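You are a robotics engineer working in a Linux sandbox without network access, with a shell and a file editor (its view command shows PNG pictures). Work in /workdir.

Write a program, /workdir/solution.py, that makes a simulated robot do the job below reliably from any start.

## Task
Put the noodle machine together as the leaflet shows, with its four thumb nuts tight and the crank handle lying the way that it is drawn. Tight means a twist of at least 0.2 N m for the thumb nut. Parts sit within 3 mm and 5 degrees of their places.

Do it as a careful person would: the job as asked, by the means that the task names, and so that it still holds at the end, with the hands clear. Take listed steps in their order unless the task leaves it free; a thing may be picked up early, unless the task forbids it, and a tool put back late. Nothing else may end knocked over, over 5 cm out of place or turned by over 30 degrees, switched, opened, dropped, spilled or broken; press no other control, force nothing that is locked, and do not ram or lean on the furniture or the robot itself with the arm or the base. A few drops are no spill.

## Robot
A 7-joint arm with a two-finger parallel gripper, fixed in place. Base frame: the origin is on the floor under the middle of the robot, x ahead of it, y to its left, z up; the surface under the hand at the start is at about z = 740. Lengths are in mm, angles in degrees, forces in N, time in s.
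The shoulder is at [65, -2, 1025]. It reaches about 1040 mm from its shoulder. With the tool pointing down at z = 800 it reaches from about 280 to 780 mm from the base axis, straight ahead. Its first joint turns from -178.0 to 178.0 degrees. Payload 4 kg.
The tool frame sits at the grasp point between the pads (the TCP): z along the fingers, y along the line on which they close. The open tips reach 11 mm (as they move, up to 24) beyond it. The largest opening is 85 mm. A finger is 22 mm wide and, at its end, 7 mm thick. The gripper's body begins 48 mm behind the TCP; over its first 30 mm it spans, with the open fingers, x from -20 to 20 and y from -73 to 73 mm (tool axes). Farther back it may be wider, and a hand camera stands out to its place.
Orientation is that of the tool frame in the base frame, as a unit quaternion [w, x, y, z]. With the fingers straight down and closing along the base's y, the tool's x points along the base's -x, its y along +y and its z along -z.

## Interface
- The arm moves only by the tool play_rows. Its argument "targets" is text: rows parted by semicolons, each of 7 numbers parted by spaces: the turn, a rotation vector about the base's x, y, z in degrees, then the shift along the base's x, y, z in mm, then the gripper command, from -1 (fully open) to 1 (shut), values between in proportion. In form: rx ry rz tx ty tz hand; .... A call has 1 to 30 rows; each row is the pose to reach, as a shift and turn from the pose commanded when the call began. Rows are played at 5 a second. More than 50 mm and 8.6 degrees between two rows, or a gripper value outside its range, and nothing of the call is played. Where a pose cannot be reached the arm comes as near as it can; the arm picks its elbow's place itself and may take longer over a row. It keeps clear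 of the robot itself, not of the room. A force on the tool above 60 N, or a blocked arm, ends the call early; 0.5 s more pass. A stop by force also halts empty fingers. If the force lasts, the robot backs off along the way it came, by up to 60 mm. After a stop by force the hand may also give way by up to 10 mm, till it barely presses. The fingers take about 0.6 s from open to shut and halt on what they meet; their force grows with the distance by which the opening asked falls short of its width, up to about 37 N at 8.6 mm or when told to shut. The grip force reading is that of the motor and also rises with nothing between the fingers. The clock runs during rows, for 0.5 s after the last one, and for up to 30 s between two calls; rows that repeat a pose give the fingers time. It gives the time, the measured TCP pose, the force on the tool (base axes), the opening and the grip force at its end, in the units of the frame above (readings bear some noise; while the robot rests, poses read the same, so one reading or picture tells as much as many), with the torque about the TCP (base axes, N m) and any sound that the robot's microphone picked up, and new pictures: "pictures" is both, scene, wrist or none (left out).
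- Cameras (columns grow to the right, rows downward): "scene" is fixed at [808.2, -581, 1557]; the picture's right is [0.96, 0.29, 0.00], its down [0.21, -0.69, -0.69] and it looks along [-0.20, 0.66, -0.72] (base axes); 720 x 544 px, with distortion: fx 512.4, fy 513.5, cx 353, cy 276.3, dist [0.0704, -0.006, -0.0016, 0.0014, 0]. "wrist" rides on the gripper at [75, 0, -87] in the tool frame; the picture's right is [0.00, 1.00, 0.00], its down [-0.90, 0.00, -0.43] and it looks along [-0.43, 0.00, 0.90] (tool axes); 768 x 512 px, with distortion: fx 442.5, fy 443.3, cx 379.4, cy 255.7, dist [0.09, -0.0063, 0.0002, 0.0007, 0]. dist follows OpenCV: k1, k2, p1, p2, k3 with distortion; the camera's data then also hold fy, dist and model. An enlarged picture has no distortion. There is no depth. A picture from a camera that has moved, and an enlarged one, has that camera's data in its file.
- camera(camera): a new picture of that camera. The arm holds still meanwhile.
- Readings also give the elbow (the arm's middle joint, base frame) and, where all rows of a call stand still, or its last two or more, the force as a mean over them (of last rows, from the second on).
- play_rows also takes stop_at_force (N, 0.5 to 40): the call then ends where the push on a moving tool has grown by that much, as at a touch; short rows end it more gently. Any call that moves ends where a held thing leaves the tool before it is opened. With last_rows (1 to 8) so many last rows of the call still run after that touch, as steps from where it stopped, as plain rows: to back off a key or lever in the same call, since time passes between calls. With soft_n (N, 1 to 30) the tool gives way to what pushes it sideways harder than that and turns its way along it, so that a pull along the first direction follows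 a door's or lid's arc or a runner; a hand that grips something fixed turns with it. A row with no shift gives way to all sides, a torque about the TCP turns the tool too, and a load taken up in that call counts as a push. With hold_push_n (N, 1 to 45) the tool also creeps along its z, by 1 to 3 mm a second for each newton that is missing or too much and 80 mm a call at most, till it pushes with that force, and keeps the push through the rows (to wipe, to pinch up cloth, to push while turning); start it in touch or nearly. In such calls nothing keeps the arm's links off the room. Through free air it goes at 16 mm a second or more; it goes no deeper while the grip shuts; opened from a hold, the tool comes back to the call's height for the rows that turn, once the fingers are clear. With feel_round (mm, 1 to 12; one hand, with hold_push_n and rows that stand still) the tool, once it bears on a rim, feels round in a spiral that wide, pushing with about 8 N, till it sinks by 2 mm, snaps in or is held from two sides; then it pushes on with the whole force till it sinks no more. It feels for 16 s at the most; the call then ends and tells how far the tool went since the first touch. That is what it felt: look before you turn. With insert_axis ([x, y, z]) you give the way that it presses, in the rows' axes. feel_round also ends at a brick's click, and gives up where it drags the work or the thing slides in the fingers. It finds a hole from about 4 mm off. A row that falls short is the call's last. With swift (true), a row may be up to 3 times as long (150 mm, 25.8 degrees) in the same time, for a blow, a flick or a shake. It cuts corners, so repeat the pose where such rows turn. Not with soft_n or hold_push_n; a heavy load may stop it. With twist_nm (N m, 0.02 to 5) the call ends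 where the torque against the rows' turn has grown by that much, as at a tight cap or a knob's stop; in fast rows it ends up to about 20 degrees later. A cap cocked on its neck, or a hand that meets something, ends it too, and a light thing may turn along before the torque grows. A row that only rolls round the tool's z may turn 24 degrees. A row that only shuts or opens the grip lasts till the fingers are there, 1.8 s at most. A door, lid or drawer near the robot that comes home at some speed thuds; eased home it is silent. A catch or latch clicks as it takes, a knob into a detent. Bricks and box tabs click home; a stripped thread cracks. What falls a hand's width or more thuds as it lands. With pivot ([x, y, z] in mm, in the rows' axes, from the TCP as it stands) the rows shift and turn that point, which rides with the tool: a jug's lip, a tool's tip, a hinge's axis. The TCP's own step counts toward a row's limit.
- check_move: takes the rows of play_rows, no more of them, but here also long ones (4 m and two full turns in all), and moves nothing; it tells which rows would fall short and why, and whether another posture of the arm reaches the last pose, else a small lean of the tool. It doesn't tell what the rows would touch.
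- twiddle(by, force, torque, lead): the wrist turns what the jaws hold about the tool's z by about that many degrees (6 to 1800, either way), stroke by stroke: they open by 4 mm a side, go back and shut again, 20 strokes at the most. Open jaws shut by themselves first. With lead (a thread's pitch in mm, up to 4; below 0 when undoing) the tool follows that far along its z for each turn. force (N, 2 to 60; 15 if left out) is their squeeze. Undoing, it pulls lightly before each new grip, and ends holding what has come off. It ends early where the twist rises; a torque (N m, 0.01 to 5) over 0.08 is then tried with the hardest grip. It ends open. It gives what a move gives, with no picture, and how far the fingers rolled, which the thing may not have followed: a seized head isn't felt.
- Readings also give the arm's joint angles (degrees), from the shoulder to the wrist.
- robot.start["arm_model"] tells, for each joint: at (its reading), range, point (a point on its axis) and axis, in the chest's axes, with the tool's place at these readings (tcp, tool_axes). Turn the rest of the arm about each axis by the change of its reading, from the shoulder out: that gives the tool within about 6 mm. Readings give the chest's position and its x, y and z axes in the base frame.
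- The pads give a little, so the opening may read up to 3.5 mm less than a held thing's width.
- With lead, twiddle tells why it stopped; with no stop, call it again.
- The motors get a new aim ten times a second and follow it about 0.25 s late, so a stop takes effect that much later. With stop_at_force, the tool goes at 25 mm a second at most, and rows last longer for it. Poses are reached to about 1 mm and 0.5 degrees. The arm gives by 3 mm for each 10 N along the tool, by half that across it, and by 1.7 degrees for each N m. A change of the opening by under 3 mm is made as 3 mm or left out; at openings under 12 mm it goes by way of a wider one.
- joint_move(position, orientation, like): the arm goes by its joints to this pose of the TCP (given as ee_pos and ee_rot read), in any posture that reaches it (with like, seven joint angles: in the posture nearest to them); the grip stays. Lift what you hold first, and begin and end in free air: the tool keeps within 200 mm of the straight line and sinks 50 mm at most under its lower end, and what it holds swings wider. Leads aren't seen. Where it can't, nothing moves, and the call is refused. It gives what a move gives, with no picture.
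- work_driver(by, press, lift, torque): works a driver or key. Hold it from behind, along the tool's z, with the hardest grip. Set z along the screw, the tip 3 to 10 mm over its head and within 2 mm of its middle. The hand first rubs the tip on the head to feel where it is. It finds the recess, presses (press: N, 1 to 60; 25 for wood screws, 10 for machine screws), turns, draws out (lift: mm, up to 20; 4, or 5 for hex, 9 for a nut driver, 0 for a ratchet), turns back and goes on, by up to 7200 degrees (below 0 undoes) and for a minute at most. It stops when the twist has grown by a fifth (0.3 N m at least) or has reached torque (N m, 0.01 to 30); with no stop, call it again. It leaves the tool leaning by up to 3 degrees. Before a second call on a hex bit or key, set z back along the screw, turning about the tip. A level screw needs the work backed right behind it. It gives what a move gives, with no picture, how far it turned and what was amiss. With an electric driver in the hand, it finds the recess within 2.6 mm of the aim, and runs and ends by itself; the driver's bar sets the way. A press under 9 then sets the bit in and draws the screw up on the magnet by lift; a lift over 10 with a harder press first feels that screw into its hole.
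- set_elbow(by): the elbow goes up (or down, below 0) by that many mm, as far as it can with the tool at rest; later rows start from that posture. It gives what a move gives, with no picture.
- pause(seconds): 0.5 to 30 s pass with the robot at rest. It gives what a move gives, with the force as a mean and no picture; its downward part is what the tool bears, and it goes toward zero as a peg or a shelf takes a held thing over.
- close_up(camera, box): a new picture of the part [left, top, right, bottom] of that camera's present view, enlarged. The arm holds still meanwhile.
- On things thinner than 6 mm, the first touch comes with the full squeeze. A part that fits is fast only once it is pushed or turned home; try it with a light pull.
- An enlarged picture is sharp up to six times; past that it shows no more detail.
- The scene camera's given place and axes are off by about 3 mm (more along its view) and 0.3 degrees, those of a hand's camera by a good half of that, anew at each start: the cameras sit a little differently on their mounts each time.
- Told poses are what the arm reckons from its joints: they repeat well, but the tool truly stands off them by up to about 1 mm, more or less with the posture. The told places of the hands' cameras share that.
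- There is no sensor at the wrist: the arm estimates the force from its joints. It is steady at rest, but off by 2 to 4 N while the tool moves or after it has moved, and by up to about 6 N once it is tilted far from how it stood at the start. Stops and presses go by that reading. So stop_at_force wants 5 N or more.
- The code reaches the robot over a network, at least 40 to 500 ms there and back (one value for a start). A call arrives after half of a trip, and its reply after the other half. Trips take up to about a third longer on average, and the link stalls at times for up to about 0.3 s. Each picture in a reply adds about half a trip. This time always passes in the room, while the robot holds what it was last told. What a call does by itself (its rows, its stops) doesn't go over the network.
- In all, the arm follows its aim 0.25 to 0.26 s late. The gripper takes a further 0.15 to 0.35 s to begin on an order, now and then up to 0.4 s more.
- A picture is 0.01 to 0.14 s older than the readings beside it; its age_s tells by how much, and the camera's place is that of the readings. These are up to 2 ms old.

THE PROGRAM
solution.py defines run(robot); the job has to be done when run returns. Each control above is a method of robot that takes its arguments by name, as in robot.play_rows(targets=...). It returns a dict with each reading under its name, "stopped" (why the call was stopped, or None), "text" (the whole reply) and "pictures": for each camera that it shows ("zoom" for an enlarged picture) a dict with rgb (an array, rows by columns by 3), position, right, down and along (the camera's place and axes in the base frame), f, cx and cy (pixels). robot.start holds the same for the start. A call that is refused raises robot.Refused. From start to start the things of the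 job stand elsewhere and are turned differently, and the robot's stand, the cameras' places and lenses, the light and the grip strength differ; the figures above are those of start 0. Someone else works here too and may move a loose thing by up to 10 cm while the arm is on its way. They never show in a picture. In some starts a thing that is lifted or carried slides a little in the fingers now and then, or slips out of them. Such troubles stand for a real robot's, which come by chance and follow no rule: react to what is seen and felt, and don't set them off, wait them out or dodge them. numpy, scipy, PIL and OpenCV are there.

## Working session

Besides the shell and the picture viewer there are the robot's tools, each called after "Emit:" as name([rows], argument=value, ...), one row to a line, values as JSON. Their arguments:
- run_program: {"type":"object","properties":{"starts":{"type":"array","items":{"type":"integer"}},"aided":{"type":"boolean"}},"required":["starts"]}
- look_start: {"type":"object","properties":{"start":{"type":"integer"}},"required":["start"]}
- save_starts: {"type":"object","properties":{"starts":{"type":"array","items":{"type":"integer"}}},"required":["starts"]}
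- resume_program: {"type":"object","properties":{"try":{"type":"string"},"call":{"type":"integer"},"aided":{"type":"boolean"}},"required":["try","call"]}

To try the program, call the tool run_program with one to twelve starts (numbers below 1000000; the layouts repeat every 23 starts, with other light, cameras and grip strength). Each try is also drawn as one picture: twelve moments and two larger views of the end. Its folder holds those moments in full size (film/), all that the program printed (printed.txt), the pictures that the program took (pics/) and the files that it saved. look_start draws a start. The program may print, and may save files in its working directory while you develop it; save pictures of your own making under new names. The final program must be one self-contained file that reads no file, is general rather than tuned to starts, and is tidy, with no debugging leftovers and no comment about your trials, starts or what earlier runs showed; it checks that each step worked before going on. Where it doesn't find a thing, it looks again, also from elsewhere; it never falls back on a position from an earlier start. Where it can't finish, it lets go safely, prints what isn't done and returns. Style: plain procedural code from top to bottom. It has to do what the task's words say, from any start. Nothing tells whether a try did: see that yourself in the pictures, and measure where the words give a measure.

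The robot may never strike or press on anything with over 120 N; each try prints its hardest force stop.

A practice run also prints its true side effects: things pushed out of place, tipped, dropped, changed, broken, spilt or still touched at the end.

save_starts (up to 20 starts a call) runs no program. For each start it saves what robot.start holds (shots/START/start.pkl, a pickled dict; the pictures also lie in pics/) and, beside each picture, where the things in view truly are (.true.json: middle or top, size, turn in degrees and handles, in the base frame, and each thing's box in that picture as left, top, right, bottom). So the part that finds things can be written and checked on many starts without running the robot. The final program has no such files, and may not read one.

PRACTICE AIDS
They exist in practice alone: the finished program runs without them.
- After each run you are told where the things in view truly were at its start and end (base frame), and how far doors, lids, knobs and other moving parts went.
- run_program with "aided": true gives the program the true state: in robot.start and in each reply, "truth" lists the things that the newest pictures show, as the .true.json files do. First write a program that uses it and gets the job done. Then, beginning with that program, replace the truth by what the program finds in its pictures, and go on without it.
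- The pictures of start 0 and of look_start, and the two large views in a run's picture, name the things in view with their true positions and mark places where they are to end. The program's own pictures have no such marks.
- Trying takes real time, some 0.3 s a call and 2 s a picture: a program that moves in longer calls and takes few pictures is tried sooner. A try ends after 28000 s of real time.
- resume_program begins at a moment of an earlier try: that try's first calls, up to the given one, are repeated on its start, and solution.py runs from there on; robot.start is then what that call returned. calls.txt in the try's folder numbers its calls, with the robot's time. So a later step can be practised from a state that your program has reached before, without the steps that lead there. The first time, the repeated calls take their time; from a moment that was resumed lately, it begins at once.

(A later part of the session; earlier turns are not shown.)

```bash
cd /workdir && ls && wc -l src/*.py && tail -30 /tmp/mock2/log.txt; ps aux | grep mock | head
```

```text
dev
pics
runs
shots
solution.py
src
start0
   217 src/a_geometry.py
   128 src/b_parts.py
   166 src/c_vision.py
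   152 src/c_wsearch.py
   157 src/d_arm.py
   376 src/e_plan.py
   390 src/f_survey.py
   340 src/g_handle.py
    51 src/h_job.py
    20 src/z_dev.py
  1997 total
agent     8352  0.0  0.0   4320  2592 ?        S    23:43   0:00 grep mock
```

```bash
cd /workdir && cat src/a_geometry.py src/b_parts.py
```

```text
import itertools
import re

import cv2
import numpy as np
from scipy import fft
from scipy.optimize import least_squares
from scipy.sparse import csr_matrix
from scipy.sparse.csgraph import dijkstra
from scipy.spatial import ConvexHull
from scipy.spatial.transform import Rotation

# ---------------------------------------------------------------- poses and solids


def turn(vector):
    """Rotation matrix of a rotation vector in degrees."""
    return cv2.Rodrigues(np.radians(np.asarray(vector, float)))[0]


def turn_of(matrix):
    return Rotation.from_matrix(matrix[:3, :3]).as_rotvec(degrees=True)


def pose(x=0.0, y=0.0, z=0.0, yaw=0.0, pitch=0.0, roll=0.0):
    T = np.eye(4)
    T[:3, :3] = turn([0, 0, yaw]) @ turn([0, pitch, 0]) @ turn([roll, 0, 0])
    T[:3, 3] = x, y, z
    return T


def inverse(T):
    return np.linalg.inv(T)


def apply(T, points):
    return np.asarray(points, float) @ T[:3, :3].T + T[:3, 3]


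def shifted(T, vector):
    out = T.copy()
    out[:3, 3] += vector
    return out


def nudge(step):
    """Pose of a small step: three shifts and a rotation vector."""
    T = np.eye(4)
    T[:3, :3] = turn(step[3:])
    T[:3, 3] = step[:3]
    return T


def step_of(T):
    return np.r_[T[:3, 3], turn_of(T)]


def heading(T, axis=0):
    return np.degrees(np.arctan2(T[1, axis], T[0, axis]))


def wrap(angle, period=360.0):
    return (angle + period / 2) % period - period / 2


def box(x0, x1, y0, y1, z0, z1):
    return np.array(list(itertools.product((x0, x1), (y0, y1), (z0, z1))), float)


def slab(x0, x1, outline):
    """A convex (y, z) outline drawn out along x."""
    return np.array([(x, y, z) for x in (x0, x1) for y, z in outline], float)


def lathe(profile, x=0.0, y=0.0, sides=32):
    """A convex (radius, z) profile turned about an upright axis."""
    angles = np.arange(sides) * 2 * np.pi / sides
    grow = 1 / np.cos(np.pi / sides) ** 0.75
    return np.array([(x + grow * r * np.cos(a), y + grow * r * np.sin(a), z) for r, z in profile for a in angles])


def along_x(points, y=0.0, z=0.0):
    return points[:, [2, 0, 1]] + [0, y, z]


def mirrored(solids, axis):
    flip = np.ones(3)
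    flip[axis] = -1
    return solids + [s * flip for s in solids]


def depth_in(shape, points):
    """How far each point lies inside the shape; below zero it is outside."""
    height = points @ shape['planes'][:, :3].T + shape['planes'][:, 3]
    return -np.maximum.reduceat(height, shape['first'], axis=1).min(axis=1)


def hull_shape(solids):
    planes = []
    for solid in solids:
        equations = ConvexHull(solid).equations
        planes.append(equations[np.unique(equations.round(3) + 0.0, axis=0, return_index=True)[1]])
    corners = np.vstack(solids)
    middle = (corners.min(0) + corners.max(0)) / 2
    return {'solids': solids, 'planes': np.vstack(planes), 'first': np.cumsum([0] + [len(p) for p in planes[:-1]]),
            'low': corners.min(0), 'high': corners.max(0), 'middle': middle,
            'radius': np.linalg.norm(corners - middle, axis=1).max()}


def make_shape(solids, marks=(), spacing=2.0):
    """A union of convex solids, with points along its edges and along the closed lines marked on it."""
    shape = hull_shape(solids)
    lines, offset = [], 0
    for solid in solids:
        hull = ConvexHull(solid)
        for i, (corners, others) in enumerate(zip(hull.simplices, hull.neighbors)):
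            for k, j in enumerate(others):
                n1, n2 = hull.equations[i, :3], hull.equations[j, :3]
                if j > i and n1 @ n2 < 0.9999:
                    lines.append((*(np.delete(corners, k) + offset), n1, n2, 0 if n1 @ n2 > 0.96 else 1))
        offset += len(solid)
    for mark in marks:
        lines += [(offset + k, offset + (k + 1) % len(mark), np.zeros(3), np.zeros(3), 2) for k in range(len(mark))]
        offset += len(mark)
    corners = np.vstack(list(solids) + list(marks))
    rows = []
    for a, b, n1, n2, kind in lines:
        length = np.linalg.norm(corners[b] - corners[a])
        count = max(1, int(round(length / spacing)))
        rows += [(a, b, (k + 0.5) / count, *n1, *n2, kind, length / count) for k in range(count)]
    rows = np.array(rows)
    a, b = corners[rows[:, 0].astype(int)], corners[rows[:, 1].astype(int)]
    points = a + rows[:, 2:3] * (b - a)
    tangent = (b - a) / np.linalg.norm(b - a, axis=1)[:, None]
    side = np.cross(tangent, rows[:, 3:6])
    buried = sum(depth_in(shape, points + 0.2 * (np.cos(t) * rows[:, 3:6] + np.sin(t) * side)) > 0
                 for t in np.radians(np.arange(5, 360, 10)))
    kind = rows[:, 9]
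    keep = (kind == 2) | (kind == 0) & (buried <= 18) | (kind == 1) & (abs(buried - 18) > 0) & (buried < 34)
    shape.update(points=points[keep], tangent=tangent[keep], n1=rows[keep, 3:6], n2=rows[keep, 6:9],
                 sharp=kind[keep] > 0, length=rows[keep, 10], source=rows[keep, :3])
    return shape


def blocked(shape, T, points, eye):
    """Which points the shape, standing at T, hides from the eye."""
    back = inverse(T)
    points, eye = apply(back, points), apply(back, eye)
    rays = eye - points
    reach = np.linalg.norm(rays, axis=1)
    rays /= reach[:, None]
    near = np.linalg.norm(np.cross(shape['middle'] - points, rays), axis=1) < shape['radius']
    out = np.zeros(len(points), bool)
    if near.any():
        planes = shape['planes'].astype(np.float32)
        height = points[near].astype(np.float32) @ planes[:, :3].T + planes[:, 3] + 0.08
        slope = rays[near].astype(np.float32) @ planes[:, :3].T
        slope[slope == 0] = 1e-9
        cross = -height / slope
        enter = np.maximum.reduceat(np.where(slope < 0, cross, 0), shape['first'], axis=1)
        leave = np.minimum.reduceat(np.where(slope > 0, cross, np.inf), shape['first'], axis=1)
        out[near] = ((leave > np.maximum(enter, 0) + 0.05) & (enter < reach[near, None])).any(axis=1)
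    return out


def skin(solid, spacing):
    """Points spread over the surface of a convex solid."""
    points = []
    for a, b, c in solid[ConvexHull(solid).simplices]:
        count = int(max(np.linalg.norm(b - a), np.linalg.norm(c - a), np.linalg.norm(c - b)) / spacing) + 1
        u, v = np.mgrid[:count + 1, :count + 1].reshape(2, -1, 1) / count
        points.append((a + u * (b - a) + v * (c - a))[(u + v)[:, 0] < 1.0001])
    points = np.vstack([solid] + points)
    return np.vstack([solid, points[np.unique(np.floor(points / spacing), axis=0, return_index=True)[1]]])


def skin_of(shape):
    if 'skin' not in shape:
        shape['skin'] = np.vstack([skin(solid, 5) for solid in shape['solids']])
    return shape['skin']


def clearance(points, things, enough=25.0):
    """The least distance from the points to the things, up to enough."""
    least = enough
    for shape, T in things:
        local = apply(inverse(T), points)
        local = local[((local > shape['low'] - least) & (local < shape['high'] + least)).all(1)]
        if len(local):
            least = min(least, -depth_in(shape, local).max())
    return least


def relief(things, grid, floor):
    """How high the things stand over each (x, y) of a grid."""
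    heights = np.full(grid.shape[:2], floor, np.float32)
    for shape, T in things:
        corners = apply(T, np.vstack(shape['solids']))[:, :2]
        near = ((grid >= corners.min(0)) & (grid <= corners.max(0))).all(-1)
        planes = shape['planes'] @ inverse(T)
        slope = np.where(abs(planes[:, 2]) < 1e-9, 1e-9, planes[:, 2])
        cross = -(grid[near] @ planes[:, :2].T + planes[:, 3]) / slope
        top = np.minimum.reduceat(np.where(slope > 0, cross, np.inf), shape['first'], axis=1)
        bottom = np.maximum.reduceat(np.where(slope < 0, cross, -np.inf), shape['first'], axis=1)
        heights[near] = np.maximum(heights[near], np.where(top > bottom, top, floor).max(1, initial=floor))
    return heights


def resting_height(heights, points, cell, margin, stride):
    """At what height the points, lowered as one, meet the relief; for every stride-th cell but those of the margin."""
    order = np.argsort(points[:, 2])
    cells, first = np.unique(np.rint(points[order, :2] / cell).astype(int), axis=0, return_index=True)
    rows, columns = heights.shape
    out = np.full(heights[margin:-margin:stride, margin:-margin:stride].shape, -np.inf, np.float32)
    for (x, y), z in zip(cells, points[order[first], 2]):
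        np.maximum(out, heights[margin + y:rows - margin + y:stride, margin + x:columns - margin + x:stride] - z, out=out)
    return out


# ---------------------------------------------------------------- the parts, each standing on z = 0

TABLE = 740.0
STUDS = [(x, y) for x in (-75, 75) for y in (-24.5, 24.5)]
SOCKET = (128, 0, 58)
SOCKET_END = np.array([0, 0, 9.0])
CRADLE_NOTCHES = [('smooth roller', -92.9, 23.8), ('smooth roller', -22.9, 23.8),
                  ('ribbed roller', 40.9, 21.8), ('ribbed roller', 96.9, 21.8)]
# The leaflet's steps: each part with its place in the frame's axes.
STEPS = ([('catcher', (0, -79.5, 14)), ('ribbed roller', (0, -83, 48)), ('ribbed roller', (0, -57, 48))]
         + [('bearing block', (x, 0, 32)) for x in (-75, 75)] + [('smooth roller', (0, 0, 58))]
         + [('bearing block', (x, 0, 71)) for x in (-75, 75)] + [('smooth roller', (0, 0, 97))]
         + [('clamp bar', (x, 0, 111)) for x in (-75, 75)] + [('thumb nut', (x, y, 121)) for x, y in STUDS]
         + [('finger guard', (0, -100, 74)), ('feed chute', (0, 72, 70)), ('crank handle', (128, 0, 49))])
PARTS = {name for name, _ in STEPS}


def ring(radius, x, y, z):
    return lathe([(radius, z)], x, y, 20)


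def frame_shape():
    """The origin lies under the smooth rollers, x runs along them to the gearbox, y to the chute."""
    wall = [box(69, 81, -112, 105, 14, 32), box(69, 81, -112, -12.5, 32, 44), box(69, 81, 12.5, 105, 32, 70),
            slab(69, 81, [(-112, 44), (-87.4, 44), (-87.4, 70), (-89.1, 74), (-112, 74)]),
            slab(69, 81, [(-78.6, 44), (-61.4, 44), (-61.4, 70), (-63.1, 74), (-76.9, 74), (-78.6, 70)]),
            slab(69, 81, [(-52.6, 44), (-12.5, 44), (-12.5, 74), (-50.9, 74), (-52.6, 70)]),
            box(69, 81, -36, -12.5, 74, 107), box(69, 81, 12.5, 36, 70, 107)]
    wall += mirrored([np.vstack([box(69, 81, 12.5, 36, 107, 107), box(70.7, 79.3, 14.2, 36, 111, 111)])[::2],
                      lathe([(3, 111), (3, 131), (2, 133)], 75, 24.5, 24)], 1)
    wall += [lathe([(3, z), (3, z + 8), (1.3, z + 12)], 75, y, 24) for y, z in ((-100, 74), (72, 70))]
    rest = [box(-99.5, 134.5, -129.3, 107.3, 0, 13.5), box(101.3, 128, -19.8, 19.8, 13.5, 75.8),
            box(-69, 69, -127.7, -123.9, 13.5, 19), box(-69, 69, -35.1, -31.3, 13.5, 19)]
    marks = [along_x(ring(r, 0, 0, SOCKET[0] + 0.2), 0, SOCKET[2]) for r in (6.5, 10.5)]
    return make_shape(mirrored(wall, 0) + rest, marks, 3.0)


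def block_shape():
    horn = slab(-10.8, 10.8, [(6.4, 20), (12, 20), (12, 39), (8.4, 39), (6.4, 35)])
    flange = np.array([(x, y, z) for y in (12, 17) for x, z in ((10.8, 0), (10.8, 39), (6.8, 39), (6.8, 3), (8.3, 0))])
    return make_shape(mirrored([horn] + mirrored([flange], 0), 1) + [box(-10.8, 10.8, -12, 12, 0, 20)], (), 1.2)


def catcher_shape():
    rims = mirrored([box(64.4, 66.9, -42.9, 42.9, 2.5, 14)], 0) + mirrored([box(-64.4, 64.4, 40.4, 42.9, 2.5, 14)], 1)
    return make_shape([box(-66.9, 66.9, -42.9, 42.9, 0, 2.5), box(-19.7, 19.7, -43, -38.3, 14, 35.6)] + rims)


def crank_shape():
    """The origin lies where the square shaft leaves the hub."""
    shaft = np.vstack([box(-23, 0.2, -3.9, 3.9, 5.1, 12.9), box(-25.5, -25.5, -2.5, 2.5, 6.5, 11.5)[:4]])
    handle = along_x(lathe([(7, 15), (9, 19), (9, 66), (7, 70)]), -65, 9)
    return make_shape([shaft, box(0.2, 16.8, -8.75, 8.75, 0.6, 17.4), box(8.15, 14.85, -72.5, -8.75, 2.6, 15.4), handle], (), 1.5)


def roller_shape(*profiles):
    """The origin lies on the axis, midway between the bearings."""
    return make_shape([along_x(lathe(profile, sides=24)) for profile in profiles])


def cradle_shape():
    posts = [(-118.6, -99.5), (-86.3, -29.5), (-16.3, 36.3), (45.5, 92.4), (101.6, 118.6)]
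    rail = [box(70, 79.8, -118.6, 118.6, 0, 18)] + [box(70, 79.8, a, b, 18, 26.3) for a, b in posts]
    return make_shape(mirrored(rail, 0) + [box(-70, 70, y - 6.3, y + 6.3, 0, 3.7) for y in (-58, 69)], (), 3.0)


def leaflet_shape():
    """The origin lies in the middle of the board's foot; the board leans back along y."""
    lean = pose(roll=60)
    panels = [(-201.5 + 80.7 * k, -122 + 80.7 * k, 8 + 88 * row, 94.5 + 88 * row) for k in range(5) for row in (1, 2)]
    panels += [(-201.5, -122, 8, 94.5), (-121, 39.5, 8, 94.5), (40.5, 201, 8, 94.5)]
    marks = [apply(lean, [(a, c, 0.2), (b, c, 0.2), (b, d, 0.2), (a, d, 0.2)]) for a, b, c, d in panels]
    return make_shape([slab(-210, 210, [(0, 0), (148.5, 257.2), (150, 256), (3, 0)])], marks, 10.0)


SHAPES = {
    'leaflet': leaflet_shape(),
    'frame': frame_shape(),
    'cradle': cradle_shape(),
    'catcher': catcher_shape(),
    'ribbed roller': roller_shape([(4, -85.5), (4, 85.5)], [(5, -67.8), (7, -66.2), (7, 66.2), (5, 67.8)], [(10, -53), (10, 53)],
                                  *[[(12, side * x), (12, side * (x + 3))] for side in (-1, 1) for x in range(3, 54, 6)]),
    'smooth roller': roller_shape([(5.9, -89.5), (5.9, 98.1)], [(6, -63.4), (9.4, -60.6), (9.4, 60.6), (6, 63.4)],
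                                  [(18.85, -53.4), (18.85, 53.4)], [(20, 88), (20, 95.6)]),
    'bearing block': block_shape(),
    'clamp bar': make_shape([box(-9.9, 9.9, -35.9, 35.9, 0, 9.9)], [ring(3.75, 0, y, z) for y in (-24.5, 24.5) for z in (0, 9.9)], 1.2),
    'thumb nut': make_shape([lathe([(12.55, 3.8), (12.55, 14.9)]), lathe([(8, 0), (8, 3.8)])], [ring(3.0, 0, 0, 14.9), ring(4.2, 0, 0, 0)], 1.2),
    'finger guard': make_shape([box(-83.9, 83.9, -20.9, 20.9, 0, 3.1), lathe([(7.5, 3.1), (7.5, 18)]),
                                lathe([(7.5, 18), (8.8, 19.5), (8.8, 21), (7, 23.8)])], [ring(3.7, x, 0, 3.1) for x in (-75, 75)]),
    'feed chute': make_shape([box(-84.2, 84.2, -31.8, 31.8, 0, 3)] + mirrored([box(52.2, 55.7, -31.8, 31.8, 3, 24)], 0),
                             [ring(3.7, x, 0, 3) for x in (-75, 75)]),
    'crank handle': crank_shape(),
}

TOPPLED = {'thumb nut': [pose(pitch=90), pose(pitch=180)], 'clamp bar': [pose(pitch=90)],
           'bearing block': [pose(pitch=90), pose(roll=90), pose(pitch=180)]}
RESTS = {name: [shifted(R, [0, 0, -apply(R, np.vstack(shape['solids']))[:, 2].min()]) for R in [pose()] + TOPPLED.get(name, [])]
         for name, shape in SHAPES.items()}


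# ---------------------------------------------------------------- the hand, in the tool frame

WRIST_CAMERA = pose(75, 0, -87) @ pose(pitch=-25.43) @ pose(yaw=90)
HANDS = {}


def tip_length(width):
    """How far the finger tips reach beyond the grasp point at this opening."""
    return 11 + 0.96 * (np.sqrt(57.15 ** 2 - (width / 2 - 4.9) ** 2) - 43.04)


def hand_shape(width):
    width = int(round(np.clip(width, 0, 85)))
    if width not in HANDS:
        y, z = width / 2, tip_length(width)
        fingers = mirrored([box(-11, 11, y, y + 7, z - 37.5, z), box(-9, 9, y + 7, y + 13.5, z - 40, z - 4),
                            slab(-14, 14, [(y + 1, z - 38), (y + 14, z - 36), (y + 32, z - 43), (y + 34, z - 52), (y + 1, z - 52)]),
                            slab(-20, 20, [(y, z - 43), (y + 13, z - 40), (20, -90), (7, -82)]),
                            slab(-12, 12, [(y + 20, z - 48), (y + 33, z - 48), (68, -60 - 0.45 * width), (30, -95)])], 1)
        body = [box(-20, 20, -20, 20, -80, -50), lathe([(30, -68), (38, -85), (38, -180)], sides=12),
                apply(WRIST_CAMERA, box(-14, 14, -14, 14, -30, -2)), box(30, 79, -46, 46, -175, -120),
                box(-57, -33, -18, 18, -122, -84), lathe([(46, -180), (46, -350)], sides=12)]
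        HANDS[width] = hull_shape(fingers)
        HANDS[width]['skin'] = np.vstack([skin(s, 3.5) for s in fingers + body[:1]] + [skin(s, 7) for s in body[1:5]]
                                         + [skin(body[5], 18)])
    return HANDS[width]
```

```bash
cd /workdir && cat src/c_vision.py src/c_wsearch.py
```

```text
# ---------------------------------------------------------------- fitting shapes to pictures


def make_view(picture):
    """A picture with its camera's pose, its lens and its colour gradients."""
    T = np.eye(4)
    T[:3, :3] = Rotation.from_matrix(np.column_stack([picture[k] for k in ('right', 'down', 'along')])).as_matrix()
    T[:3, 3] = picture['position']
    smooth = cv2.GaussianBlur(picture['rgb'].astype(np.float32), (0, 0), 0.8)
    toned = 16 * np.sqrt(smooth + 12)
    gx = cv2.Sobel(toned, cv2.CV_32F, 1, 0, scale=0.125)
    gy = cv2.Sobel(toned, cv2.CV_32F, 0, 1, scale=0.125)
    tensor = np.dstack([(gx * gx).mean(2), (gx * gy).mean(2), (gy * gy).mean(2)])
    grain = float(np.sqrt(np.percentile(tensor[..., 0] + tensor[..., 2], 30)))
    return {'told': T, 'T': T, 'rgb': smooth, 'tensor': tensor, 'grain': max(grain, 0.25), 'hand': [],
            'lens': (picture['f'], picture.get('fy', picture['f']), picture['cx'], picture['cy']),
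            'dist': np.array(picture.get('dist', np.zeros(5)), float)}


def project(view, points):
    local = (points - view['T'][:3, 3]) @ view['T'][:3, :3]
    depth = np.maximum(local[..., 2], 1.0)
    x, y = np.clip(local[..., 0] / depth, -1.5, 1.5), np.clip(local[..., 1] / depth, -1.5, 1.5)
    k, (fx, fy, cx, cy) = view['dist'], view['lens']
    r2 = x * x + y * y
    gain = 1 + k[0] * r2 + k[1] * r2 * r2
    return np.stack([cx + fx * (x * gain + 2 * k[2] * x * y + k[3] * (r2 + 2 * x * x)),
                     cy + fy * (y * gain + k[2] * (r2 + 2 * y * y) + 2 * k[3] * x * y)], -1)


def on_plane(view, pixels, z):
    fx, fy, cx, cy = view['lens']
    lens = np.array([[fx, 0, cx], [0, fy, cy], [0, 0, 1]])
    flat = cv2.undistortPoints(np.asarray(pixels, float).reshape(-1, 1, 2), lens, view['dist'])[:, 0]
    rays = np.c_[flat, np.ones(len(flat))] @ view['T'][:3, :3].T
    return view['T'][:3, 3] + rays * ((z - view['T'][2, 3]) / np.minimum(rays[:, 2], -1e-3))[:, None]


def in_picture(view, pixels, margin=4):
    rows, columns = view['rgb'].shape[:2]
    return ((pixels > margin) & (pixels < [columns - 1 - margin, rows - 1 - margin])).all(-1)


def read(image, pixels, how=cv2.INTER_LINEAR):
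    pixels = pixels.astype(np.float32)
    return cv2.remap(image, pixels[..., 0], pixels[..., 1], how, borderMode=cv2.BORDER_REPLICATE)


def visible_edges(shape, T, view, others=()):
    """Indices of the shape's edge points that the view shows."""
    eye = view['T'][:3, 3]
    sight = apply(inverse(T), eye) - shape['points']
    outline = (shape['n1'] * sight).sum(1) * (shape['n2'] * sight).sum(1) < 0
    across = np.linalg.norm(np.cross(shape['tangent'], sight), axis=1) > 0.25 * np.linalg.norm(sight, axis=1)
    points = apply(T, shape['points'])
    index = np.flatnonzero((shape['sharp'] | outline) & across & in_picture(view, project(view, points)))
    for blocker, place in [(shape, T), *view['hand'], *others]:
        index = index[~blocked(blocker, place, points[index], eye)]
    return index


def edge_profiles(shape, T, view, index, span):
    """Edge strength across each projected edge point, in steps of half a pixel."""
    points = apply(T, shape['points'][index])
    pixels = project(view, points)
    run = project(view, points + 0.1 * shape['tangent'][index] @ T[:3, :3].T) - pixels
    scale = np.linalg.norm(run, axis=1)
    run /= scale[:, None]
    normal = run[:, ::-1] * [1, -1]
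    offsets = np.arange(-2 * span, 2 * span + 1) / 2
    line = pixels[:, None] + offsets[:, None] * normal[:, None]
    tensor = sum(read(view['tensor'], line + k * run[:, None], cv2.INTER_CUBIC) for k in (-1, 0, 1)) / 3
    nx, ny = normal[:, :1], normal[:, 1:]
    over = tensor[..., 0] * nx * nx + 2 * tensor[..., 1] * nx * ny + tensor[..., 2] * ny * ny
    lengthwise = tensor[..., 0] + tensor[..., 2] - over
    strength = np.sqrt(np.maximum(over, 0))
    pure = np.maximum(strength - 1.5 * np.sqrt(np.maximum(lengthwise, 0)) - view['grain'], 0)
    before, here, after = strength[:, :-2], strength[:, 1:-1], strength[:, 2:]
    peak = (here > before) & (here >= after) & in_picture(view, line[:, 1:-1], 2)
    where = offsets[1:-1] + 0.25 * (before - after) / np.minimum(before + after - 2 * here, -1e-6) * peak
    worth = peak * pure[:, 1:-1] / (pure[:, 1:-1] + 1.0 + 2 * view['grain'])
    weight = np.minimum(1.0, 10 * scale * shape['length'][index] / 4)
    return {'points': points, 'pixels': pixels, 'normal': normal, 'where': where, 'worth': worth, 'weight': weight,
            'slack': np.clip(view['lens'][0] / np.linalg.norm(points - view['T'][:3, 3], axis=1) / 2.2, 1, 2)}


def nearest_edges(profile, width):
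    """The best edge near each point: its offset in pixels and how much it counts."""
    merit = profile['worth'] * np.exp(-0.5 * (profile['where'] / (width * profile['slack'][:, None])) ** 2)
    best = merit.argmax(1)[:, None]
    return np.take_along_axis(profile['where'], best, 1)[:, 0], np.take_along_axis(merit, best, 1)[:, 0]


def sensitivity(view, profile, pivot):
    """Pixels across each edge for each mm and degree that the shape moves in the pivot's axes."""
    local = apply(inverse(pivot), profile['points'])
    moved = [project(view, apply(pivot @ nudge(0.02 * step), local)) for step in np.eye(6)]
    return np.column_stack([((m - profile['pixels']) * profile['normal']).sum(1) / 0.02 for m in moved])


def coarse_step(shape, T, views, indices, pivot, reach):
    """The step within the given reach (mm and degrees in the pivot's axes) that lays most edges on edges."""
    free = np.flatnonzero(reach)
    slopes = [sensitivity(v, edge_profiles(shape, T, v, i, 2), pivot)[:, free] for v, i in zip(views, indices)]
    typical = np.percentile(abs(np.vstack(slopes)), 80, axis=0) * reach[free]
    pitch = max(1.2, (np.prod(2 * typical + 1) / 6000) ** (1 / len(free)))
    axes = [np.linspace(-r, r, 2 * int(np.ceil(t / pitch)) + 1) for r, t in zip(reach[free], typical)]
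    grid = np.stack(np.meshgrid(*axes), -1).reshape(-1, len(free)).astype(np.float32)
    score = np.zeros(len(grid))
    for view, index, slope in zip(views, indices, slopes):
        pick = np.linspace(0, len(index) - 1, min(len(index), 500)).astype(int)
        span = int(min(90, (abs(slope) @ reach[free]).max())) + 3
        profile = edge_profiles(shape, T, view, index[pick], span)
        near = profile['worth'].astype(np.float32)
        for k in range(1, int(3 * pitch) + 1):
            fade = profile['worth'] * np.exp(-0.5 * (k / (1.5 * pitch)) ** 2)
            near[:, k:] = np.maximum(near[:, k:], fade[:, :-k])
            near[:, :-k] = np.maximum(near[:, :-k], fade[:, k:])
        near = (near - 0.5 * near.mean(1, keepdims=True)) * profile['weight'][:, None]
        column = np.clip(np.rint(2 * grid @ slope[pick].T.astype(np.float32)).astype(int) + 2 * span - 1, 0, 4 * span - 2)
        score += near[np.arange(len(pick)), column].sum(1)
    step = np.zeros(6)
    step[free] = grid[np.argmax(score * (1 - 0.03 * ((grid / reach[free]) ** 2).sum(1)))]
    return step


def refine(shape, local, views, pivot, step, spread, others):
    """Draw the shape's edges onto the nearest edges in the views, ever more narrowly."""
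    stiffness = np.diag(1 / np.square(spread, dtype=float))
    for stage, width in enumerate((2.5, 1.8, 1.3, 1.0, 0.8, 0.8)):
        now = pivot @ nudge(step)
        if stage in (0, 2):
            indices = [visible_edges(shape, now @ local, view, others) for view in views]
        matrix, vector, found, total = stiffness.copy(), -stiffness @ step, 0.0, 5.0
        for view, index in zip(views, indices):
            if len(index) > 5:
                profile = edge_profiles(shape, now @ local, view, index, int(4.5 * width) + 1)
                offset, merit = nearest_edges(profile, width)
                slope = sensitivity(view, profile, now)
                weight = merit * profile['weight'] / profile['slack'] ** 2
                matrix += slope.T @ (slope * weight[:, None])
                vector += slope.T @ (offset * weight)
                found += merit @ profile['weight']
                total += profile['weight'].sum()
        step = step + np.linalg.solve(matrix, vector)
    return pivot @ nudge(step) @ local, found / total


def fit(shape, T, views, spread, reach=None, pivot=None, others=()):
    """Fit the shape's pose to the views. Returns it with the share of its edges that lie on edges.

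    spread says how far each of the six motions may go, and reach how far to search, both in the pivot's axes.
    """
    pivot = T if pivot is None else pivot
    seen = [(view, visible_edges(shape, T, view, others)) for view in views]
    views, indices = [v for v, i in seen if len(i) > 5], [i for v, i in seen if len(i) > 5]
    best = refine(shape, inverse(pivot) @ T, views, pivot, np.zeros(6), spread, others)
    if views and reach is not None:
        step = coarse_step(shape, T, views, indices, pivot, np.array(reach, float))
        if abs(step - step_of(inverse(pivot) @ best[0] @ inverse(T) @ pivot)).max() > 0.6:
            other = refine(shape, inverse(pivot) @ T, views, pivot, step, spread, others)
            if other[1] > 1.05 * best[1]:
                return other
    return best


# ---------------------------------------------------------------- searching the table

CELL = 2.0
ON_TABLE = [5, 5, 0.1, 0.02, 0.02, 5]
YAW_PERIOD = {'thumb nut': 1, 'bearing block': 180, 'clamp bar': 180, 'finger guard': 180, 'feed chute': 180,
              'ribbed roller': 180}


def edge_directions(view):
    if 'directions' not in view:
        strength = np.sqrt(view['tensor'][..., 0] + view['tensor'][..., 2]) + 1e-6
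        worth = np.maximum(strength - view['grain'], 0)
        worth /= worth + 1.0 + 2 * view['grain']
        view['directions'] = view['tensor'] * (worth / strength ** 2)[..., None]
    return view['directions']


def edge_map(views, grid, z, blockers):
    """The views' edges laid on a level plane, each as a complex number: its strength at twice its direction."""
    total, count = np.zeros(grid.shape[:2], np.complex64), np.zeros(grid.shape[:2], np.float32)
    coarse = np.dstack([grid[2::5, 2::5], np.full(grid[2::5, 2::5].shape[:2], z)])
    for view in views:
        pixels = project(view, coarse).astype(np.float32)
        shown = in_picture(view, pixels)
        for shape, T in view['hand'] + blockers:
            shown[shown] = ~blocked(shape, T, coarse[shown], view['T'][:3, 3])
        if not shown.any():
            continue
        by_row, by_column = np.gradient(pixels, axis=(0, 1))
        scale = np.median(np.linalg.norm(by_column[shown], axis=1)) / 5
        pixels, a, b, shown = (cv2.resize(m.astype(np.float32), grid.shape[1::-1]) for m in (pixels, by_column, by_row, shown))
        xx, xy, yy = np.moveaxis(read(cv2.GaussianBlur(edge_directions(view), (0, 0), 0.5 * scale), pixels), 2, 0)
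        aa, ab, bb = (xx * p[..., 0] * q[..., 0] + xy * (p[..., 0] * q[..., 1] + p[..., 1] * q[..., 0]) + yy * p[..., 1] * q[..., 1]
                      for p, q in ((a, a), (a, b), (b, b)))
        weight = (shown > 0.9) * min(scale, 2.0)
        total += weight * (xx + yy) * (aa - bb + 2j * ab) / (aa + bb + 1e-9)
        count += weight
    return total / np.maximum(count + 0.5, 2)


def search_area(views, middle, reach, blockers=()):
    ticks = CELL * np.arange(-10 * np.ceil(reach / CELL / 10), 10 * np.ceil(reach / CELL / 10))
    return {'views': views, 'grid': np.dstack(np.meshgrid(middle[0] + ticks, middle[1] + ticks)), 'blockers': list(blockers), 'maps': {}}


def template(shape, rest):
    """The nearly level edges that show from above: their points, the ways they face, and their weights."""
    points, tangent = apply(rest, shape['points']), shape['tangent'] @ rest[:3, :3].T
    up1, up2 = shape['n1'] @ rest[2, :3], shape['n2'] @ rest[2, :3]
    shown = np.where(shape['sharp'], (np.maximum(up1, up2) > 0.5) | (abs(shape['n1']).sum(1) == 0), up1 * up2 <= 0)
    shown &= (abs(tangent[:, 2]) < 0.55) & ~blocked(shape, rest, points, np.array([0, 0, 5000.0]))
    weight, facing = shape['length'][shown], np.arctan2(tangent[shown, 0], -tangent[shown, 1])
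    weight = weight / np.sqrt((np.cos(2 * (facing - facing[:, None])) > 0) @ weight)
    return points[shown], facing, weight / weight.sum()


def yaws_of(name, rest, points, coarseness):
    period = YAW_PERIOD.get(name, 360) if abs(rest[2, 2]) > 0.999 else 360
    step = coarseness * np.clip(200 / np.hypot(*points[:, :2].T).max(), 2, 10)
    return np.linspace(0, period, int(period / step) or 1, endpoint=False)


def candidates(name, rest, search, count):
    """Likely poses of a part that rests on the table in the given way: the peaks of its edges' match."""
    points, facing, weight = template(SHAPES[name], rest)
    levels = TABLE + 4 * np.round(points[:, 2] / 4 - 0.01) + 0.5
    grid, maps, size = search['grid'], search['maps'], len(search['grid'])
    layers = [z for z in np.unique(levels) if weight[levels == z].sum() > 0.04]
    for z in layers:
        if z not in maps:
            maps[z] = fft.fft2(edge_map(search['views'], grid, z, search['blockers']))
    yaws = yaws_of(name, rest, points, 1.0)
    if name == 'leaflet':
        yaws = yaws[abs(wrap(yaws + 90 - np.degrees(np.arctan2(*grid[size // 2, size // 2, ::-1])))) < 65]
    best, best_yaw = np.full((size, size), -1.0), np.zeros((size, size))
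    for yaw in yaws:
        cells = np.rint(points @ turn([0, 0, yaw])[:2].T / CELL).astype(int) % size
        spectrum = 0
        for z in layers:
            kernel, on = np.zeros((size, size), np.complex64), levels == z
            np.add.at(kernel, (cells[on, 1], cells[on, 0]), weight[on] * np.exp(2j * (facing[on] + np.radians(yaw))))
            spectrum = spectrum + maps[z] * fft.fft2(kernel).conj()
        match = fft.ifft2(spectrum).real
        best_yaw[match > best] = yaw
        best = np.maximum(best, match)
    apart = 41 if name == 'leaflet' else 7
    rows, columns = np.nonzero(best == cv2.dilate(best, np.ones((apart, apart), np.uint8)))
    order = np.argsort(-best[rows, columns])[:count]
    return [pose(*grid[r, c], TABLE, best_yaw[r, c]) @ rest for r, c in zip(rows[order], columns[order])]


def unexplained(view, things):
    """The view without the edges that the known things account for."""
    mask = np.ones(view['rgb'].shape[:2], np.uint8)
    for shape, T in things:
        if shape['radius'] > 120:
            for pixel in project(view, apply(T, shape['points'][visible_edges(shape, T, view)])):
                cv2.circle(mask, (int(round(pixel[0])), int(round(pixel[1]))), 2, 0, -1)
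        elif in_picture(view, project(view, apply(T, shape['middle'])), -150):
            for solid in shape['solids']:
                cv2.fillConvexPoly(mask, cv2.convexHull(np.rint(project(view, apply(T, solid))).astype(np.int32)), 0)
    return dict(view, directions=edge_directions(view) * (0.25 + 0.75 * mask[..., None]).astype(np.float32))


def slants(name):
    """The ways in which a part may lie on or against other things."""
    out = []
    for rest in RESTS[name]:
        rest = shifted(rest, -apply(rest, SHAPES[name]['middle']))
        half = apply(rest, np.vstack(SHAPES[name]['solids'])).max(0)
        out += [pose(pitch=k * min(20, 600 / half[0])) @ rest for k in ((0, 1, -1, 2, -2, 3, -3) if half[0] > 80 else (0, 1, -1, 2, -2))]
        if 'roller' not in name:
            out += [pose(roll=k * min(20, 600 / half[1])) @ rest for k in (1, -1, 2, -2)]
    return out


def heap_candidates(name, views, things, middle, reach, count):
    """Likely poses of a part that has fallen among the things: each slant is lowered onto them everywhere and matched."""
    shape = SHAPES[name]
    margin = int(shape['radius'] / CELL) + 3
    grid = search_area(views, middle, reach + CELL * margin)['grid']
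    heights = relief(things, grid, TABLE)
    views = [unexplained(view, things) for view in views]
    levels = TABLE + 4 * np.arange(int((min(heights.max(), TABLE + 110) - TABLE + 50) / 4))
    volume = np.zeros((len(levels) + 1, 8) + heights.shape, np.float32)
    for layer, z in zip(volume, levels):
        edges = edge_map(views, grid, z, [])
        layer[:] = [cv2.GaussianBlur((edges * np.exp(-2j * np.pi * k / 8)).real, (0, 0), 0.7) for k in range(8)]
    places = np.arange(heights.size).reshape(heights.shape)[margin:-margin:2, margin:-margin:2].ravel()
    found = []
    for slant in slants(name):
        points, facing, weight = template(shape, slant)
        pick = np.searchsorted(np.cumsum(weight), (np.arange(90) + 0.5) / 90)
        belly = apply(slant, skin_of(shape))
        belly = belly[np.argsort(belly[:, 2])]
        belly = belly[np.unique(np.floor(belly[:, :2] / max(4, shape['radius'] / 12)), axis=0, return_index=True)[1]]
        for yaw in yaws_of(name, slant, points, 1.4):
            z = resting_height(heights, belly @ turn([0, 0, yaw]).T, CELL, margin, 2).ravel()
            cells = np.rint(points[pick] @ turn([0, 0, yaw])[:2].T / CELL).astype(int)
            way = np.rint((facing[pick] + np.radians(yaw)) * 8 / np.pi).astype(int) % 8
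            layers = np.clip(np.rint((np.arange(300)[:, None] + points[pick, 2]) / 4).astype(int), 0, len(levels))
            offsets = (8 * layers + way) * heights.size + cells[:, 1] * len(grid) + cells[:, 0]
            match = volume.ravel()[offsets[np.clip(z - TABLE, 0, 299).astype(int)] + places[:, None]].mean(1)
            best = np.argmax(match)
            found.append((match[best], pose(*grid.reshape(-1, 2)[places[best]], z[best], yaw) @ slant))
    chosen = []
    for _, T in sorted(found, key=lambda match: -match[0]):
        if len(chosen) < count and sum(np.linalg.norm(apply(T, shape['middle']) - apply(U, shape['middle'])) < 15 for U in chosen) < 4:
            chosen.append(T)
    return chosen
```

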